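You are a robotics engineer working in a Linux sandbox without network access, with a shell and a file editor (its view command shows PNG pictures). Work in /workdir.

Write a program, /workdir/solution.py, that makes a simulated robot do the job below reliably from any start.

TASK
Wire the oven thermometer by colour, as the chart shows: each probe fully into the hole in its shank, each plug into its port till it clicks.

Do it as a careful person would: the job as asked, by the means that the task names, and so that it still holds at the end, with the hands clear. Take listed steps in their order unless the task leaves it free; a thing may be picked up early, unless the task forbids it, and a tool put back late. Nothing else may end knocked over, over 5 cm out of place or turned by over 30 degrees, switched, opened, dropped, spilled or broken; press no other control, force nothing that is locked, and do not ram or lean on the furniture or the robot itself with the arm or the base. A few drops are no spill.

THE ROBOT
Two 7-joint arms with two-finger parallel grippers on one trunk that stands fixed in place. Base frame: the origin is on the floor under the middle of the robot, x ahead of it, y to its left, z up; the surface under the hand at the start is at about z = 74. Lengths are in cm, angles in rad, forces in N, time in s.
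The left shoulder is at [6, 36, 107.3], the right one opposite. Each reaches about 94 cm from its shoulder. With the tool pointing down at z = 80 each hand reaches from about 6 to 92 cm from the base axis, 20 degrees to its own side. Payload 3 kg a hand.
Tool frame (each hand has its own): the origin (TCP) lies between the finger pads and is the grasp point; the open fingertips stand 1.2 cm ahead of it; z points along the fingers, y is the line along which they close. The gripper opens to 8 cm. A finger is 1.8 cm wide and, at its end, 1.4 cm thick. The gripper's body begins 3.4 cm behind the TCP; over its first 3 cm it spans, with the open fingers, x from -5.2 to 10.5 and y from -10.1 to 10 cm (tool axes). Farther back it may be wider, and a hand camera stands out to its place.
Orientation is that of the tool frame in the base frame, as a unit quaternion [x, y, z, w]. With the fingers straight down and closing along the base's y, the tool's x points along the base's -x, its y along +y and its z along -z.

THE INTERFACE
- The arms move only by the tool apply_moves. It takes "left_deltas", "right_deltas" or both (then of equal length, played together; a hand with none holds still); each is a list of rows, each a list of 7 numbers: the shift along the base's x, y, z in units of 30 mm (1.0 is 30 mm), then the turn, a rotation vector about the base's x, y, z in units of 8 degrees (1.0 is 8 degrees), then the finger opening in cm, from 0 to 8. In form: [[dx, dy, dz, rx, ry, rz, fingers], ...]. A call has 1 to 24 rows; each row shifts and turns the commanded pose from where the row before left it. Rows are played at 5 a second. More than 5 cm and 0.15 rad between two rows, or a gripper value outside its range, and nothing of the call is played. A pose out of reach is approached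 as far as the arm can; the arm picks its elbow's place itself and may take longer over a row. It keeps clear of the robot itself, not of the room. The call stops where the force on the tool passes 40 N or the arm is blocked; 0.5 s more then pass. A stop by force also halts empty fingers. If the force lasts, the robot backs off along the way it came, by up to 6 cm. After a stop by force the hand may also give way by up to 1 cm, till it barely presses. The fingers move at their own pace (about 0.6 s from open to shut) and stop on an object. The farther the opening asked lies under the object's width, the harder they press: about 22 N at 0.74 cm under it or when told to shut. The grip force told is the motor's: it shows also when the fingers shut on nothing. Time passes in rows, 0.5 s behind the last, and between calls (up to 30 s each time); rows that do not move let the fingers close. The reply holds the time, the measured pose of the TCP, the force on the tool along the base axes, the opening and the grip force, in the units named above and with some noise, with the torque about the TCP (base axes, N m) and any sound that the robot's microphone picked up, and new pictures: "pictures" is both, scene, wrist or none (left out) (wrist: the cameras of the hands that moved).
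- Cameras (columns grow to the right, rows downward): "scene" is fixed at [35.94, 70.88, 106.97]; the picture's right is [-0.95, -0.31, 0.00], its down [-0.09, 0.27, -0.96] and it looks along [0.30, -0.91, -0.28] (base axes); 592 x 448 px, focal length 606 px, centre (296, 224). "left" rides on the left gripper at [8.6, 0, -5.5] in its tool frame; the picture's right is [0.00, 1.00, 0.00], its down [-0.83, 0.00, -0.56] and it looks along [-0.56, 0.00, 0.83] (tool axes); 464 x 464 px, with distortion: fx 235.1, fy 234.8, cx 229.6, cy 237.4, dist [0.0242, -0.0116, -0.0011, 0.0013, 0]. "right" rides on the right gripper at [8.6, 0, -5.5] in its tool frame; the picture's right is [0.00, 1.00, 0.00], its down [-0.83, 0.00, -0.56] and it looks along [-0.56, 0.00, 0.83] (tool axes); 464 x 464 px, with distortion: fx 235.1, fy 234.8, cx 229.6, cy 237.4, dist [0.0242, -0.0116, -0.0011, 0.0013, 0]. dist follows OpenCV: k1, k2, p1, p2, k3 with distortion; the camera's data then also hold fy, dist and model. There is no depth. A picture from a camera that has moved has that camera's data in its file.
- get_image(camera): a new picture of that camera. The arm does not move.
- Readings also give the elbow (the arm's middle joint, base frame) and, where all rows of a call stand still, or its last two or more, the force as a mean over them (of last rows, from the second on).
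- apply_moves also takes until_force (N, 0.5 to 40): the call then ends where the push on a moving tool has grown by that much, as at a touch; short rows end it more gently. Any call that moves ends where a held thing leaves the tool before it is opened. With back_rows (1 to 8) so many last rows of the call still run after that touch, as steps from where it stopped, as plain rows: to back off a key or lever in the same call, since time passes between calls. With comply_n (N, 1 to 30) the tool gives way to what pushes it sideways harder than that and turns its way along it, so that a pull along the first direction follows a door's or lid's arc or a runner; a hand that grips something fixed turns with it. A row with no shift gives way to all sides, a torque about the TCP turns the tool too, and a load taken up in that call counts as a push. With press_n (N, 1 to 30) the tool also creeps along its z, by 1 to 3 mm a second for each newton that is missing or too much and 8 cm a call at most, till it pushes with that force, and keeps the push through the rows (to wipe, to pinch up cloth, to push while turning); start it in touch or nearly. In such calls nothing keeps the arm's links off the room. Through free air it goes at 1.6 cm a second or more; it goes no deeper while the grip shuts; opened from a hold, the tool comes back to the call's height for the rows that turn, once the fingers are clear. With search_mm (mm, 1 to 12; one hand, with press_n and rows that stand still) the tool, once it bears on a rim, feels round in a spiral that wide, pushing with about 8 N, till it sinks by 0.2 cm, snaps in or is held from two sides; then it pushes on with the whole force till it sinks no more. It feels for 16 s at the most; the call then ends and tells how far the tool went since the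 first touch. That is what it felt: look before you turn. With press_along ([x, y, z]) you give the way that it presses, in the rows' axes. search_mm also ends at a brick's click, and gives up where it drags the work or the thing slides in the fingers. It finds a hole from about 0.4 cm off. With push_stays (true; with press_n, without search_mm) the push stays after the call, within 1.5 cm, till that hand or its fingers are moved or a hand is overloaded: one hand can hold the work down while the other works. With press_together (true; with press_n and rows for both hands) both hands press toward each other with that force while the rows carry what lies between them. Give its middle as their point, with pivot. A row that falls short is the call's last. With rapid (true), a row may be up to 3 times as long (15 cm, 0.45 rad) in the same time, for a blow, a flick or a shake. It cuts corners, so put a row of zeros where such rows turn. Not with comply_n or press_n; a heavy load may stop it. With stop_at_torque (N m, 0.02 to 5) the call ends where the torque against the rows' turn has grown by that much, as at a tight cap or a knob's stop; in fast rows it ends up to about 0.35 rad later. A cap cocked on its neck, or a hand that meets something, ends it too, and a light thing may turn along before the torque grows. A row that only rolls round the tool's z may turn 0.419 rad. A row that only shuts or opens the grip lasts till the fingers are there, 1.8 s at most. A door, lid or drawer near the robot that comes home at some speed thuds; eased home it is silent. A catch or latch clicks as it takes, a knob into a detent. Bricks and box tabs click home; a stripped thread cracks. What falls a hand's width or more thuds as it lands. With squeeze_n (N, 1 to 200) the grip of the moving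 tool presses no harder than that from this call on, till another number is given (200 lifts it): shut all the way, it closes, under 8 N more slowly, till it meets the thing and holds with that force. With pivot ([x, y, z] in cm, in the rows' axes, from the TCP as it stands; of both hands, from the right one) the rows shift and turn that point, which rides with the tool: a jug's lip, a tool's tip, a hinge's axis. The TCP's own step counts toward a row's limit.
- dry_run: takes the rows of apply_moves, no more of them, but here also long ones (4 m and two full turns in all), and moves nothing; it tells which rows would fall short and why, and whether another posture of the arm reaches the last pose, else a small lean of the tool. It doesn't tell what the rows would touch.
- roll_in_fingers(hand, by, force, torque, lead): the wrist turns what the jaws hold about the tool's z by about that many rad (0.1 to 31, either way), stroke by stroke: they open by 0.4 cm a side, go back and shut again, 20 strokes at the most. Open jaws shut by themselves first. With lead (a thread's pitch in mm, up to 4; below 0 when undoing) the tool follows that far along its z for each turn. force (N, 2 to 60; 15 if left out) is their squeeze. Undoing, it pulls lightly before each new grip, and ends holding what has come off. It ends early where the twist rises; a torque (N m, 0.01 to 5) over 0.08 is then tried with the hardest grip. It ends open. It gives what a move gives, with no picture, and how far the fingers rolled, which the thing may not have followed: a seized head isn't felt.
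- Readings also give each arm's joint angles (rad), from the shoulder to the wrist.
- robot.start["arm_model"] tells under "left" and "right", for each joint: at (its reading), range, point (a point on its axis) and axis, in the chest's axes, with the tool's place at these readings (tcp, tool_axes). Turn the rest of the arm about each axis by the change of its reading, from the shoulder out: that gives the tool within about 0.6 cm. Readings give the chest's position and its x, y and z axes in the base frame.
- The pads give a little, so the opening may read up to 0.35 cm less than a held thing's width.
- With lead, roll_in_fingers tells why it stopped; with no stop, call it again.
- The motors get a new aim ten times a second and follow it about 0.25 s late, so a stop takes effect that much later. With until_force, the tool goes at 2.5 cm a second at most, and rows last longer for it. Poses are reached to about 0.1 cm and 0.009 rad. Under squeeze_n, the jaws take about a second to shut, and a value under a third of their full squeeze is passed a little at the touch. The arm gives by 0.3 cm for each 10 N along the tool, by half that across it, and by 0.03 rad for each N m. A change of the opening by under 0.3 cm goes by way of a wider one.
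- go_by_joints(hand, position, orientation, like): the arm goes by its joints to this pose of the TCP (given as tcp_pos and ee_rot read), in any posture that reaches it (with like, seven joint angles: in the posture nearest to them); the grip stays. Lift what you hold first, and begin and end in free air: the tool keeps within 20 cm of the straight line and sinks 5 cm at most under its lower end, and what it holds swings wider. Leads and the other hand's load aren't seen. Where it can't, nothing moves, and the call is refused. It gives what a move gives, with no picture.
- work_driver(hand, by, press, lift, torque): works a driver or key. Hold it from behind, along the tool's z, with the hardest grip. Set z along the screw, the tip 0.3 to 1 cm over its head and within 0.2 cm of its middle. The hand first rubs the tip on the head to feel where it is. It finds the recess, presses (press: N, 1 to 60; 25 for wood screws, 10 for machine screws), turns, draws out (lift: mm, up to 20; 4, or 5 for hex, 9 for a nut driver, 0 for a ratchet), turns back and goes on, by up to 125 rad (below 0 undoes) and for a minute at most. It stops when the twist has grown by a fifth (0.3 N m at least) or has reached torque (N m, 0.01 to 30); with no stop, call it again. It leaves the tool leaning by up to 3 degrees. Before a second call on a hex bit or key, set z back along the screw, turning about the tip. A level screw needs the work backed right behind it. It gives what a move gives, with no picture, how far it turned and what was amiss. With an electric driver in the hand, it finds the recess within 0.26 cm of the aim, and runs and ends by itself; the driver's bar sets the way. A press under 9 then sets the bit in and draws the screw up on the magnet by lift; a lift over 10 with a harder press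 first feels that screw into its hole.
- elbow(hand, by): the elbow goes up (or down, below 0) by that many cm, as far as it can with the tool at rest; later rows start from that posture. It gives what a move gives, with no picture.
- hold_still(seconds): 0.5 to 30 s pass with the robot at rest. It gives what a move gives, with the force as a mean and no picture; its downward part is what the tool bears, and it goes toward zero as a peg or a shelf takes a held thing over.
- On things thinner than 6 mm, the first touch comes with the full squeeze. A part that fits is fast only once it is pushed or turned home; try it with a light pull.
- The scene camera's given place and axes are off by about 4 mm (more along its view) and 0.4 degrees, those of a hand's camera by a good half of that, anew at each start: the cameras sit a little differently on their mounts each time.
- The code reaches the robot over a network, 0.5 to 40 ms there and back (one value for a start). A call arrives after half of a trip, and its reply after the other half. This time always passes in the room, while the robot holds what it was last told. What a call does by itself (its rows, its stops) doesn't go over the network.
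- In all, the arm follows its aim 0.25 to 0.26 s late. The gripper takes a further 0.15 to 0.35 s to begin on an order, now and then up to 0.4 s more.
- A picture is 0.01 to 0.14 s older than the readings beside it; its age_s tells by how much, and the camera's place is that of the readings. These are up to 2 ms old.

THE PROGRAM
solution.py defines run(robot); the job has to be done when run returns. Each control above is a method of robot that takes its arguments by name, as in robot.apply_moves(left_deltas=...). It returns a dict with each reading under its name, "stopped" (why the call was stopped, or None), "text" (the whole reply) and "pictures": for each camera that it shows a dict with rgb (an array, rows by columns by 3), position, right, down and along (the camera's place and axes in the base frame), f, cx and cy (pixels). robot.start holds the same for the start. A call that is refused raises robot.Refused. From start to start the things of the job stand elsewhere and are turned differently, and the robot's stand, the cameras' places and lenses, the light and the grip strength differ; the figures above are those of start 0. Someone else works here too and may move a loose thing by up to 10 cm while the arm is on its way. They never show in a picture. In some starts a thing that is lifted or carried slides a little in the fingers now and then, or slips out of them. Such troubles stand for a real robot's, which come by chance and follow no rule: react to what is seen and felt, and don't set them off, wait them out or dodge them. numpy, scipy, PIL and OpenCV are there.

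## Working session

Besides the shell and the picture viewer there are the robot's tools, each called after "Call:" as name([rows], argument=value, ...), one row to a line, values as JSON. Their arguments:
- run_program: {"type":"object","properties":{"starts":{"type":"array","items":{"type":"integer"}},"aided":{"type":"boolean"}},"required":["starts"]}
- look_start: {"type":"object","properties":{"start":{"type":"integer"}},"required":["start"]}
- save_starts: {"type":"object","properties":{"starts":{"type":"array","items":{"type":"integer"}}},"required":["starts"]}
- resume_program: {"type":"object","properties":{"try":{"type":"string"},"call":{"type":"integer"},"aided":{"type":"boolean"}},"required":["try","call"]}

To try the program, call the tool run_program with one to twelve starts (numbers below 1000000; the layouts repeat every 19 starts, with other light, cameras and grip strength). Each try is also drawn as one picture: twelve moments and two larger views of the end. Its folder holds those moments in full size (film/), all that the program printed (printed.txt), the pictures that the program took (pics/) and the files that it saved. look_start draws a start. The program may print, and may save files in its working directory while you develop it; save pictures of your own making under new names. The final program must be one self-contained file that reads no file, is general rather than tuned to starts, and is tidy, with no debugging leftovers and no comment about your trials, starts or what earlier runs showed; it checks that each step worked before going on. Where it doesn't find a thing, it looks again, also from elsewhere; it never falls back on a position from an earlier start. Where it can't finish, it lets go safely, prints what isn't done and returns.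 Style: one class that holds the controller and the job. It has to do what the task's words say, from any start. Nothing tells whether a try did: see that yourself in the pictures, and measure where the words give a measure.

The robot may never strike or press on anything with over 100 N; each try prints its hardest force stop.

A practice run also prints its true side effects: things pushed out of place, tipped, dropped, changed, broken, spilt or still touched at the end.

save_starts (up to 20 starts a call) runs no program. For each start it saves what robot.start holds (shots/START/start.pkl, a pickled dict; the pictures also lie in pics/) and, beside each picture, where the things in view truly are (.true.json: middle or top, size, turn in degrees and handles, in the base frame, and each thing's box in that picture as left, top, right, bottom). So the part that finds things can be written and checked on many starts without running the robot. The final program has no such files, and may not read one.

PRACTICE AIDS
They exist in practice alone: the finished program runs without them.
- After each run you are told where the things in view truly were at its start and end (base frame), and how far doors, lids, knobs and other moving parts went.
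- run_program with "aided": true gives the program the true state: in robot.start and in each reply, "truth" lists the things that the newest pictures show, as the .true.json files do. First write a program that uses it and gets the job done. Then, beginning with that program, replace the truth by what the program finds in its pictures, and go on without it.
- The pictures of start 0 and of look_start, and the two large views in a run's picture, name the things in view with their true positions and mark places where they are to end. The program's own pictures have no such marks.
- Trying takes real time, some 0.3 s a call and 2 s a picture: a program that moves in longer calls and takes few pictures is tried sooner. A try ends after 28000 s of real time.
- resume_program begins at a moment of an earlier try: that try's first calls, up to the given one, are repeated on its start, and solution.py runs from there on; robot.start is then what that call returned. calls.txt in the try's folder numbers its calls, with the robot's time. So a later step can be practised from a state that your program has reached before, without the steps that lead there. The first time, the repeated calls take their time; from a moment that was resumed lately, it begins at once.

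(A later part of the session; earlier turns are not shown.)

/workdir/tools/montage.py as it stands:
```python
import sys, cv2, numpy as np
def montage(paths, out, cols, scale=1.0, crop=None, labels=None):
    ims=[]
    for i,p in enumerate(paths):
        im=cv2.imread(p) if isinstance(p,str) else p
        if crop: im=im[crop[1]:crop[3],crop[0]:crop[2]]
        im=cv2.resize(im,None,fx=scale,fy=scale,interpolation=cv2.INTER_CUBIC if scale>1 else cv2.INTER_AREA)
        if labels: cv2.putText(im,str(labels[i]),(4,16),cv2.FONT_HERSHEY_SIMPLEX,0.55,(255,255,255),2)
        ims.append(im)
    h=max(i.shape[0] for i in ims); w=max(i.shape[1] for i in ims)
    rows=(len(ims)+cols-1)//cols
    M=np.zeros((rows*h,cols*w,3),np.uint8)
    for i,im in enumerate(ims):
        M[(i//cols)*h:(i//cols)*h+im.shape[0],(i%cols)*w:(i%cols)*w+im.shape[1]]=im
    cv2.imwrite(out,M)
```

View /workdir/view/m0.png

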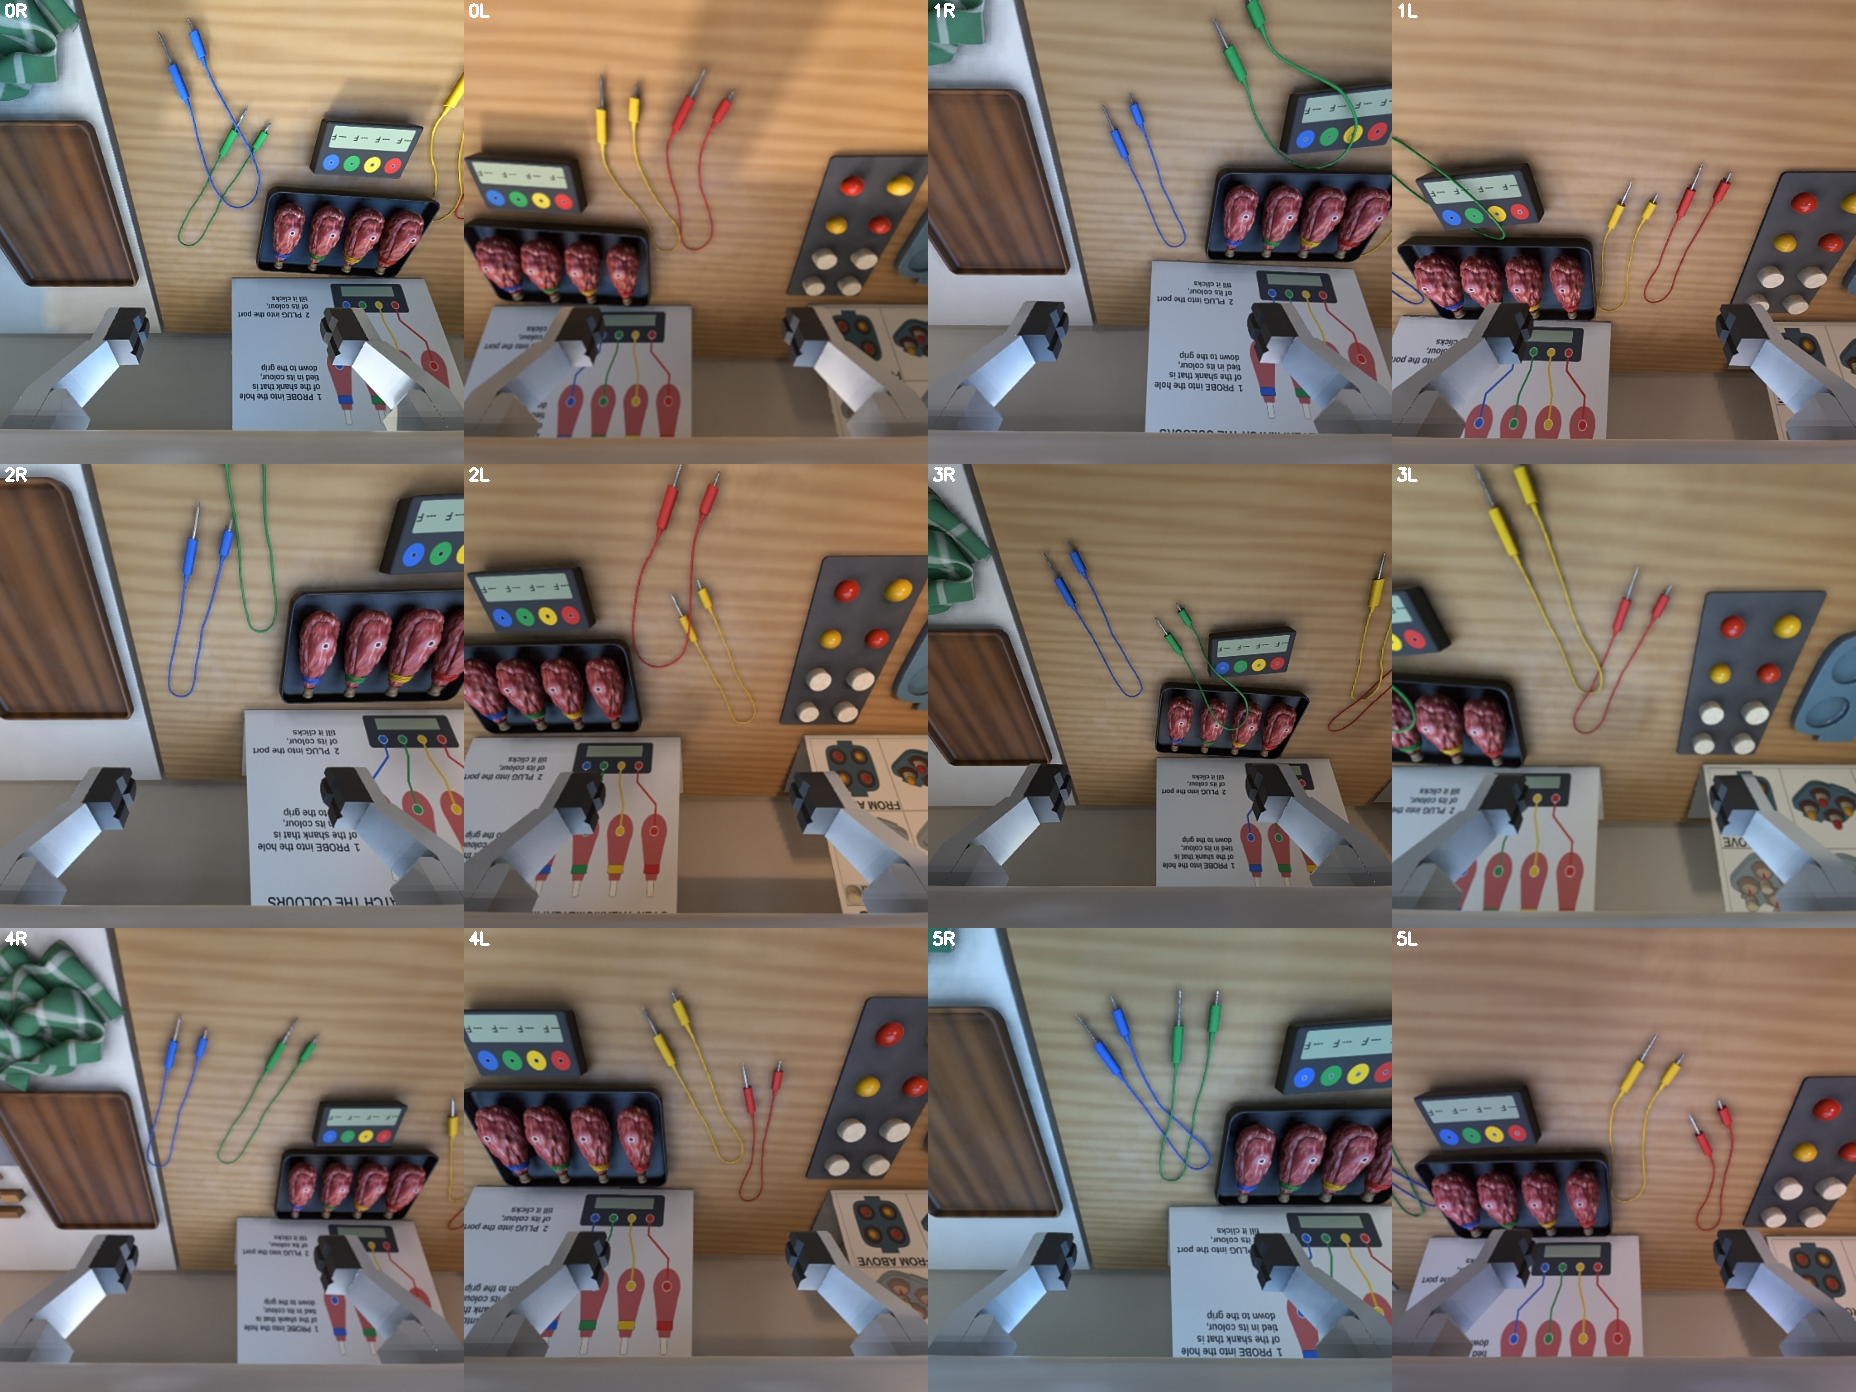

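```bash
cd /workdir && ls runs/004_start0 runs/005_start0 runs/004_start0/pics | head -120; cat shots/0/pics/000_left.true.json | head -60; python3 -c "
import pickle
L=pickle.load(open('runs/004_start0/log.pkl','rb'))
print([(i,e['tag'],e['cam']) for i,e in enumerate(L)])
L=pickle.load(open('runs/005_start0/log.pkl','rb'))
print([(i,e['tag'],e['cam']) for i,e in enumerate(L)])
"; python3 -c "import numpy,scipy,cv2,sys;print(numpy.__version__,scipy.__version__,cv2.__version__,sys.version)"
```

```text
runs/004_start0:
calls.txt
film
film.png
log.pkl
pics
printed.txt
solution.py

runs/004_start0/pics:
000_left.json
000_left.png
000_right.json
000_right.png
000_scene.json
000_scene.png
005_left.json
005_left.png
008_left.json
008_left.png
012_left.json
012_left.png
015_left.json
015_left.png
019_left.json
019_left.png
022_left.json
022_left.png
029_right.json
029_right.png
032_right.json
032_right.png
036_right.json
036_right.png
039_right.json
039_right.png
043_right.json
043_right.png
046_right.json
046_right.png
049_left.json
049_left.png
050_right.json
050_right.png
055_left.json
055_left.png
057_left.json
057_left.png
063_left.json
063_left.png
064_scene.json
064_scene.png
068_left.json
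068_left.png
071_left.json
071_left.png
072_scene.json
072_scene.png
074_left.json
074_left.png
075_right.json
075_right.png
080_left.json
080_left.png
082_left.json
082_left.png
088_left.json
088_left.png
089_scene.json
089_scene.png
093_left.json
093_left.png
096_left.json
096_left.png
097_scene.json
097_scene.png
099_left.json
099_left.png
100_right.json
100_right.png
105_right.json
105_right.png
107_right.json
107_right.png
113_right.json
113_right.png
114_scene.json
114_scene.png
118_right.json
118_right.png
121_right.json
121_right.png
122_scene.json
122_scene.png
124_left.json
124_left.png
125_right.json
125_right.png
129_right.json
129_right.png
132_right.json
132_right.png
138_right.json
138_right.png
139_scene.json
139_scene.png
143_right.json
143_right.png
146_right.json
146_right.png
147_scene.json
147_scene.png
149_left.json
149_left.png
150_right.json
150_right.png

runs/005_start0:
calls.txt
film
{"time_s": 0.0, "things": [{"name": "red probe lead", "centre": [61.5, 17.1, 74.2], "corners": [[50.8, 19.8, 74.6], [51.7, 14.6, 74.6], [70.4, 16.1, 74.2], [69.9, 19.6, 74.2]], "top_z": 74.6, "box": [202, 128, 250, 251]}, {"name": "red plug", "centre": [48.8, 21.0, 74.6], "size": [1.2, 1.2, 5.0], "yaw": 59.0, "tilt": 90, "foot_top_z": [74.0, 75.3], "box": [246, 89, 271, 129]}, {"name": "red probe", "centre": [48.1, 16.7, 74.6], "size": [1.2, 1.2, 8.6], "yaw": 59.0, "tilt": 90, "foot_top_z": [74.0, 75.3], "box": [206, 65, 243, 137]}, {"name": "yellow probe lead", "centre": [62.1, 10.3, 74.2], "corners": [[50.9, 9.7, 74.6], [53.5, 5.1, 74.6], [71.1, 11.6, 74.2], [69.9, 14.6, 74.2]], "top_z": 74.6, "box": [138, 130, 216, 252]}, {"name": "yellow plug", "centre": [48.6, 10.1, 74.6], "size": [1.2, 1.2, 5.0], "yaw": 79.0, "tilt": 90, "foot_top_z": [74.0, 75.3], "box": [165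, 84, 177, 130]}, {"name": "yellow probe", "centre": [49.4, 5.9, 74.6], "size": [1.2, 1.2, 8.6], "yaw": 79.0, "tilt": 90, "foot_top_z": [74.0, 75.3], "box": [132, 73, 144, 151]}, {"name": "green probe lead", "centre": [68.5, -29.6, 74.2], "corners": [[59.7, -27.1, 74.6], [75.8, -35.5, 74.2], [77.1, -33.2, 74.2], [58.8, -21.9, 74.6]], "top_z": 74.6}, {"name": "green plug", "centre": [56.8, -20.8, 74.6], "size": [1.2, 1.2, 5.0], "yaw": 60.0, "tilt": 90, "foot_top_z": [74.0, 75.3]}, {"name": "green probe", "centre": [56.2, -25.0, 74.6], "size": [1.2, 1.2, 8.6], "yaw": 60.0, "tilt": 90, "foot_top_z": [74.0, 75.3]}, {"name": "blue probe lead", "centre": [59.6, -25.8, 74.5], "corners": [[47.8, -28.7, 74.6], [52.3, -31.3, 74.6], [68.4, -24.7, 74.3], [66.3, -20.9, 74.2]], "top_z": 75.1, "box": [-10, 211, 0, 239]}, {"name": "blue plug", "centre": [45.6, -29.5, 74.6], "size": [1.2, 1.2, 5.0], "yaw": 111.0, "tilt": 90, "foot_top_z": [74.0, 75.3]}, {"name": "blue probe", "centre": [48.5, -32.7, 74.6], "size": [1.2, 1.2, 8.6], "yaw": 110.0, "tilt": 90, "foot_top_z": [74.0, 75.3]}, {"name": "red-tied lamb shank", "centre": [75.0, 5.1, 77.2], "size": [13.5, 5.5, 5.5], "yaw": -4.0, "tilt": 0, "foot_top_z": [74.4, 79.9], "box": [142, 242, 175, 305]}, {"name": "blue-tied lamb shank", "centre": [73.5, -15.2, 77.2], "size": [13.5, 5.5, 5.5], "yaw": -4.0, "tilt": 0, "foot_top_z": [74.4, 79.9], "box": [11, 235, 60, 300]}, {"name": "oven thermometer", "centre": [58.2, -5.6, 75.6], "size": [13.5, 7.5, 3.2], "yaw": -94.0, "tilt": 0, "foot_top_z": [74.0, 77.2], "box": [0, 152, 124, 214]}, {"name": "red tomato half", "centre": [58.5, 40.3, 75.7], "size": [2.7, 2.6, 2.1], "yaw": 90.0, "tilt": 0, "foot_top_z": [74.7, 76.8], "box": [376, 175, 401, 196]}]}[(0, 'cal', 'left'), (1, 'cal', 'left'), (2, 'cal',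 'left'), (3, 'cal', 'left'), (4, 'cal', 'left'), (5, 'cal', 'left'), (6, 'cal', 'right'), (7, 'cal', 'right'), (8, 'cal', 'right'), (9, 'cal', 'right'), (10, 'cal', 'right'), (11, 'cal', 'right'), (12, '', 'left'), (13, '', 'right'), (14, 'pre', 'left'), (15, 'grasp', 'left'), (16, 'hover', 'left'), (17, '', 'scene'), (18, 'in', 'left'), (19, 'after', 'left'), (20, '', 'scene'), (21, '', 'left'), (22, '', 'right'), (23, 'pre', 'left'), (24, 'grasp', 'left'), (25, 'hover', 'left'), (26, '', 'scene'), (27, 'in', 'left'), (28, 'after', 'left'), (29, '', 'scene'), (30, '', 'left'), (31, '', 'right'), (32, 'pre', 'right'), (33, 'grasp', 'right'), (34, 'hover', 'right'), (35, '', 'scene'), (36, 'in', 'right'), (37, 'after', 'right'), (38, '', 'scene'), (39, '', 'left'), (40, '', 'right'), (41, 'pre', 'right'), (42, 'grasp', 'right'), (43, 'hover', 'right'), (44, '', 'scene'), (45, 'in', 'right'), (46, 'after', 'right'), (47, '', 'scene'), (48, '', 'left'), (49, '', 'right')]
[(0, '', 'left'), (1, 'grasp', 'left'), (2, 'hover', 'left'), (3, 'in', 'left'), (4, 'after', 'left'), (5, 'top', 'left'), (6, 'scene', 'scene'), (7, '', 'left'), (8, 'grasp', 'left'), (9, 'hover', 'left'), (10, 'in', 'left'), (11, 'after', 'left'), (12, 'top', 'left'), (13, 'scene', 'scene'), (14, '', 'right'), (15, 'grasp', 'right'), (16, 'hover', 'right'), (17, 'in', 'right'), (18, 'after', 'right'), (19, 'top', 'right'), (20, 'scene', 'scene'), (21, '', 'right'), (22, 'grasp', 'right'), (23, 'hover', 'right'), (24, 'in', 'right'), (25, 'after', 'right'), (26, 'top', 'right'), (27, 'scene', 'scene')]
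2.3.5 1.16.1 4.12.0 3.13.15 (main, Aug  5 2026, 12:25:43) [GCC 15.3.0]
```

```bash
cd /workdir && python3 -c "
import sys,pickle; sys.path.insert(0,'tools')
from montage import montage
L=pickle.load(open('runs/004_start0/log.pkl','rb')); M=pickle.load(open('runs/005_start0/log.pkl','rb'))
E=[L[i] for i in (0,2,14,15,16,18,32,33)]+[M[i] for i in (1,2,3,5)]
montage([e['pic']['rgb'][...,::-1].copy() for e in E],'view/a.png',4,1.0,labels=[e['tag']+' '+e['cam'] for e in E])
"
```

```text
(no output)
```

View /workdir/view/a.png

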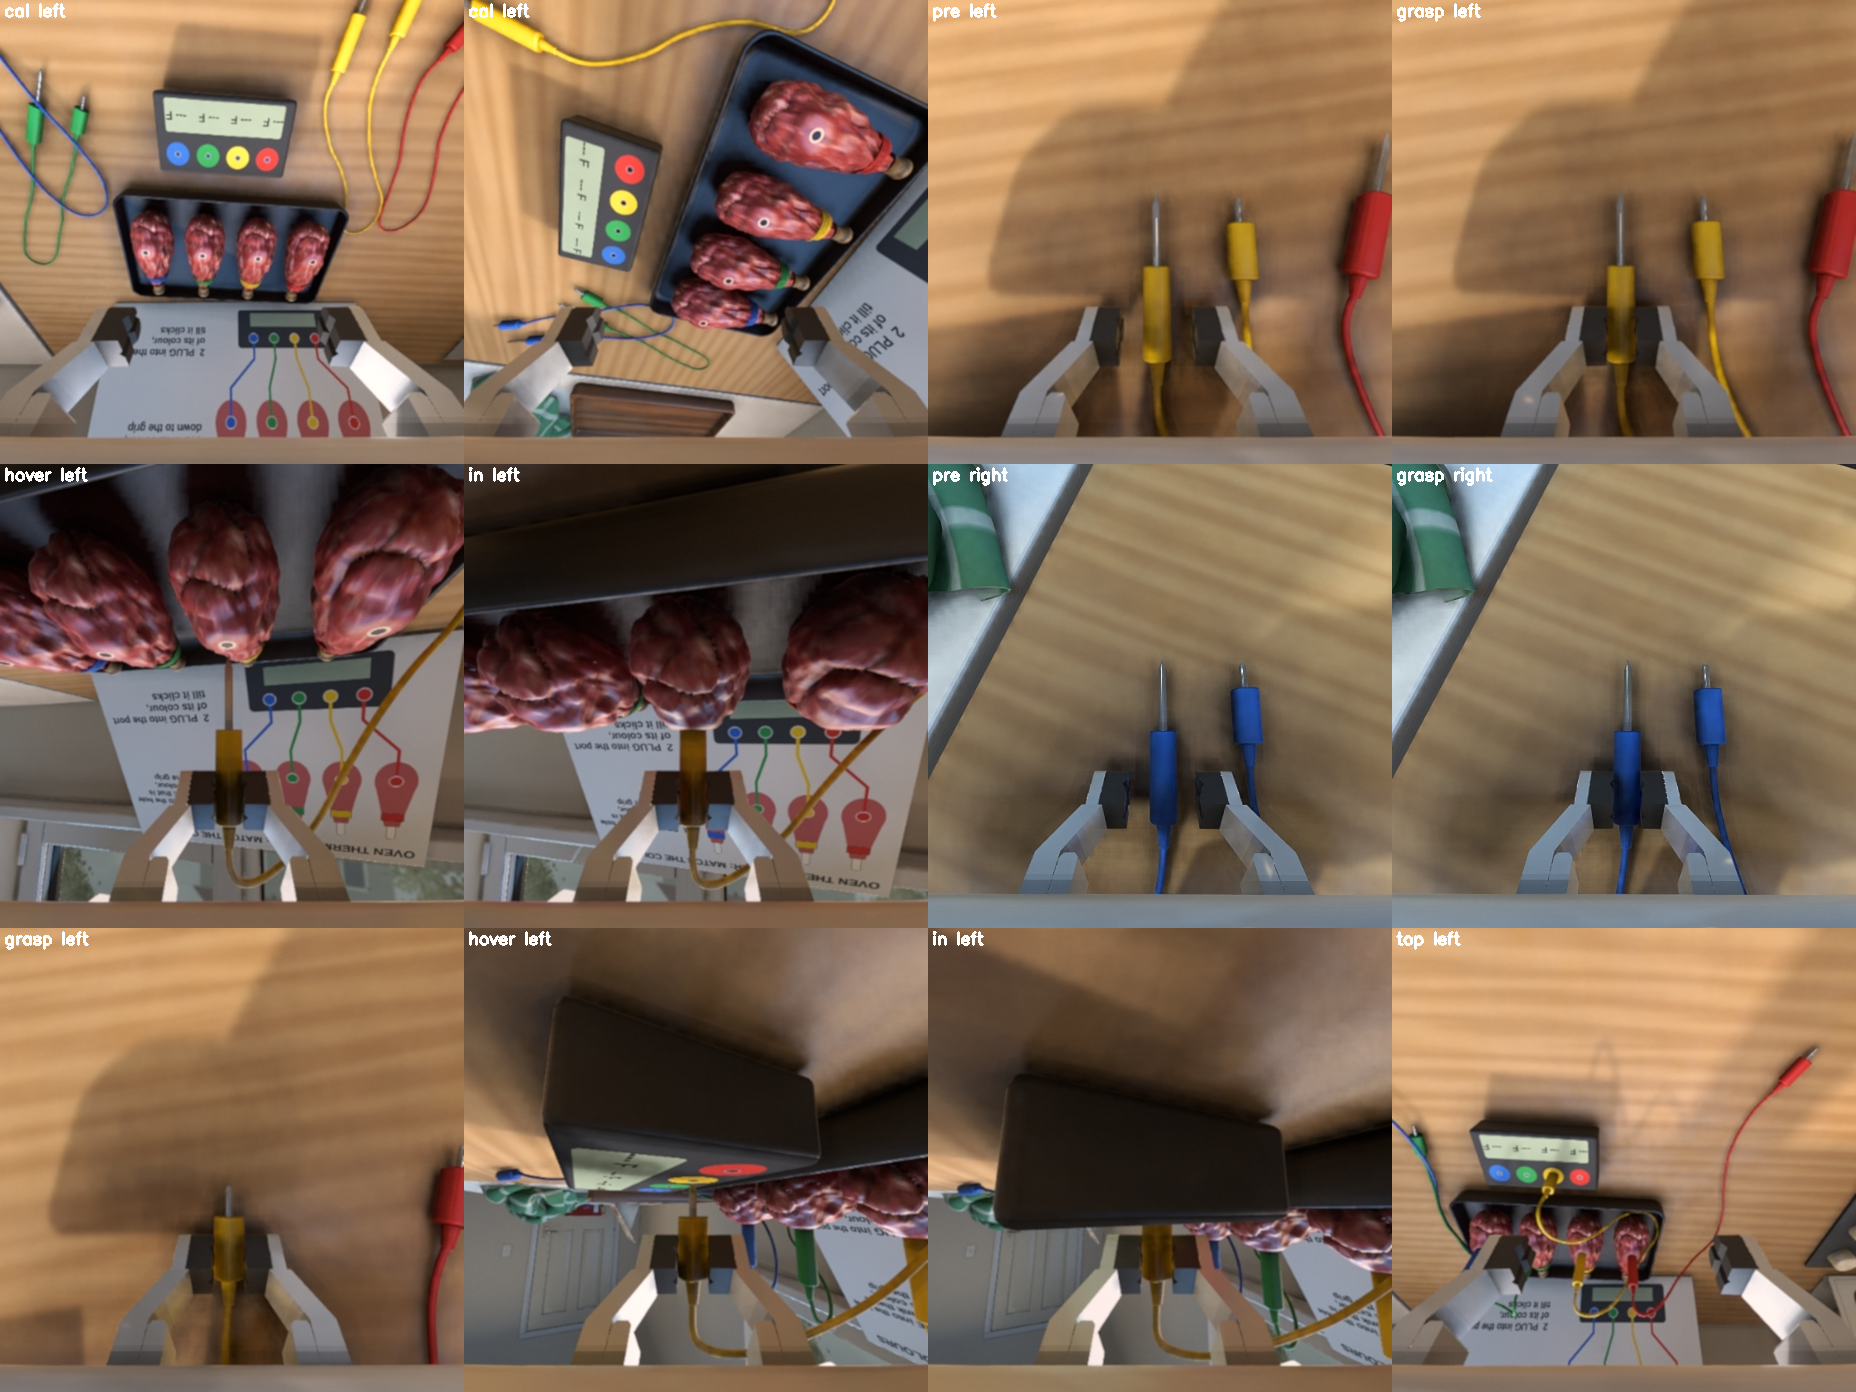

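```bash
cd /workdir && sed -n '/^def run/,$p' runs/004_start0/solution.py | head -30; python3 -c "
import pickle,numpy as np
np.set_printoptions(precision=2,suppress=True,linewidth=200)
L=pickle.load(open('runs/004_start0/log.pkl','rb'))
for e in L[:6]: print(e['pic']['position'],e['pic']['along'],e['read']['left_tcp_pos'],e['read']['left_joint angles'])
print({k:(v if k!='rgb' else 0) for k,v in L[0]['pic'].items()})
S=pickle.load(open('shots/0/start.pkl','rb')); print(S.keys()); print(S['arm_model']['left']['range']); print(S['text'][:300])
"; head -20 runs/004_start0/calls.txt | cut -c1-200; tail -12 runs/005_start0/printed.txt | cut -c1-600
```

```text
def run(robot):
    b=B(robot)
    c=np.array([66,-5,78.5]); D=tool(0,0)
    try:
        for h,sg in(('left',1),('right',-1)):
            o='left' if h=='right' else 'right'
            b.go(o,[45,-sg*32,102],D,g=8,quiet=True)
            for yaw,tilt,dist,off in [(0,0,27,0),(-30,-10,18,5),(-75,0,20,2),(-40,5,25,-6),(0,-5,17,4),(35,5,21,0)]:
                R=tool(sg*yaw,tilt); al=R@CAMAX[:,2]; dn=R@CAMAX[:,1]
                d=unit(al-0.1*dn)
                p=c-d*dist-R@CAM+[0,sg*off,0]
                r1=b.go(h,p,R,quiet=True); r2=b.take(robot.hold_still(seconds=1.0)); b.shot(h,'cal')
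                print(np.array(r1[h+'_tcp_pos'])-p,np.array(r2[h+'_tcp_pos'])-p,np.array(r1[h+'_ee_rot'])*1000-np.array(r2[h+'_ee_rot'])*1000)
            b.go(h,[50,sg*25,100],D,quiet=True)
        T={t['name']:t for t in robot.start['truth']}
        holes=dict(blue=(70.45,-15.05),green=(70.93,-8.2),yellow=(71.4,-1.4),red=(71.88,5.33))
        for col,h,sg in(('yellow','left',1),('red','left',1),('blue','right',-1),('green','right',-1)):
            b.shot('left'); b.shot('right')
            t=b.truth[col+' probe']; yaw=t['yaw']-90; a=np.radians(yaw); cd=np.array([np.cos(a),np.sin(a),0]); print(col,t)
            p=np.array(t['centre'])+2.3*cd; p[2]=75.42; R=tool(yaw,-45)
            b.go(h,p+[0,0,6],R,g=3); b.go(h,p+[0,0,1],R,step=1.5,quiet=True); b.go(h,p,R,step=.3); b.shot(h,'pre')
            rep=b.go(h,p,R,g=0); b.shot(h,'grasp')
            b.go(h,p+[0,0,5],R,step=1,quiet=True)
            tip=6.6*np.array([.7071,0,.7071])-.8*np.array([.7071,0,-.7071])
            R2=tool(-sg*15,45); H=np.array([*holes[col],79.9]); q=H-R2@tip
            b.go(h,np.array([p[0]+3,p[1],90]),tool(yaw/2,0),step=2,quiet=True)
            b.go(h,q+[0,0,3],R2,step=2); b.go(h,q+[0,0,.5],R2,step=1); b.shot(h,'hover'); b.shot('scene')
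            rep=b.go(h,q+[0,0,-3.6],R2,step=.3,until_force=5); print(brief(rep,h))
            rep=b.take(robot.apply_moves(**{h+'_deltas':[[0,0,0,0,0,0,0]]*5},press_n=12,search_mm=5,press_along=[0,0,-1])); print(brief(rep,h),q)
            b.shot(h,'in')
[ 53.08  -5.16 102.1 ] [ 0.56  0.   -0.83] [61.71, -5.09, 96.81] [0.464, 0.546, 0.208, 1.574, -0.126, 1.033, 0.709]
[61.11  2.89 95.36] [ 0.35 -0.2  -0.91] [67.64, -0.78, 88.65] [0.372, 0.864, 0.248, 1.229, -0.192, 1.25, 0.108]
[63.44  6.02 95.92] [ 0.15 -0.54 -0.83] [65.74, -2.17, 90.61] [0.257, 0.712, 0.396, 1.513, -0.311, 0.979, -0.565]
[55.53 -2.23 99.15] [ 0.48 -0.41 -0.77] [62.44, -8.02, 94.61] [0.401, 0.616, 0.319, 1.564, -0.227, 0.908, 0.086]
[59.17 -0.95 93.98] [ 0.49 -0.   -0.87] [67.28, -0.94, 87.94] [0.4, 0.78, 0.176, 1.403, -0.087, 1.04, 0.576]
[ 56.51 -11.69  95.72] [ 0.51  0.36 -0.78] [63.91, -6.45, 91.15] [0.634, 0.679, 0.019, 1.499, -0.115, 0.942, 1.328]
{'position': array([ 53.08,  -5.16, 102.1 ]), 'right': array([-0.,  1.,  0.]), 'down': array([0.83, 0.  , 0.56]), 'along': array([ 0.56,  0.  , -0.83]), 'f': 235.1, 'cx': 229.6, 'cy': 237.4, 'fy': 234.8, 'dist': array([ 0.02, -0.01, -0.  ,  0.  ,  0.  ]), 'model': 'radial', 'age_s': 0.02, 'rgb': 0}
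dict_keys(['stopped', 'text', 'time', 'left_tcp_pos', 'left_ee_rot', 'left_contact_force', 'left_torque', 'left_grip_width', 'left_finger_force', 'left_joint angles', 'left_elbow', 'right_tcp_pos', 'right_ee_rot', 'right_contact_force', 'right_torque', 'right_grip_width', 'right_finger_force', 'right_joint angles', 'right_elbow', 'chest position', 'chest axes', 'pictures', 'arm_model'])
[[-2.86234, 2.86234], [-1.72788, 1.72788], [-2.86234, 2.86234], [0.10472, 3.03687], [-2.86234, 2.86234], [-0.57596, 3.12414], [-3.64774, 2.07694]]
time: 0.0
left_tcp_pos: [54.1, 17.33, 102.42]
left_ee_rot: [0.0, 1.0, 0.0, 0.0]
left_contact_force: [1.2, 0.1, -0.1]
left_torque: [-0.01, 0.0, -0.01]
left_grip_width: 8.0
left_finger_force: 0.0
left_joint angles: [0.244, -0.04, 0.126, 2.244, 0.005, 0.937, 0.367]
left_elbow: [12.54, 33.09, 139.21]
ri
1 1.7 s apply_moves
2 4.0 s apply_moves
3 5.5 s hold_still
4 5.5 s get_image
5 7.1 s apply_moves
6 8.6 s hold_still
7 8.6 s get_image
8 10.5 s apply_moves
9 12.0 s hold_still
10 12.0 s get_image
11 13.7 s apply_moves
12 15.2 s hold_still
13 15.2 s get_image
14 17.1 s apply_moves
15 18.6 s hold_still
16 18.6 s get_image
17 20.4 s apply_moves
18 21.9 s hold_still
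19 21.9 s get_image
20 24.9 s apply_moves
right err [-0.04  0.01  0.  ] [-0.03  0.02  0.04] F [-1.1, -0.3, 0.7] w 1.27 q [ 2.16 -1.48 -2.02  2.13 -1.68  0.35 -0.07] 
right err [-0.04  0.01  1.79] [-0.02 -0.11 -0.11] F [0.1, -0.1, 0.7] w 1.27 q [ 2.19 -1.42 -2.05  2.12 -1.65  0.3  -0.07] stopped in row 4 (right hand): the force on the tool changed by as muc
[ 59.5  -11.13  80.5 ] ([59.46, -11.12, 80.79], [0.1, -0.1, 0.7], [-0.01, 0.0, 0.02], 1.27, 21.6, 257.9) []
(['the right tool went since the first touch: [-0.31, -0.14, -1.07]'], [59.15, -11.29, 79.68], [0.2, -3.5, 5.7], [0.09, -0.06, -0.03], 1.15, 22.2, 275.1)
[0.08 0.04 0.12] [-0.11  0.    0.11]
[0.08 0.04 0.12] [-0.11  0.    0.11]
[0.08 0.04 0.12] [-0.11  0.    0.11]
[0.08 0.04 0.12] [-0.11  0.    0.11]
[0.08 0.04 0.12] [-0.11  0.    0.11]
[0.08 0.04 0.12] [-0.11  0.    0.11]
[0.08 0.04 0.12] [-0.11  0.    0.11]
[0.08 0.04 0.12] [-0.11  0.    0.11]
```

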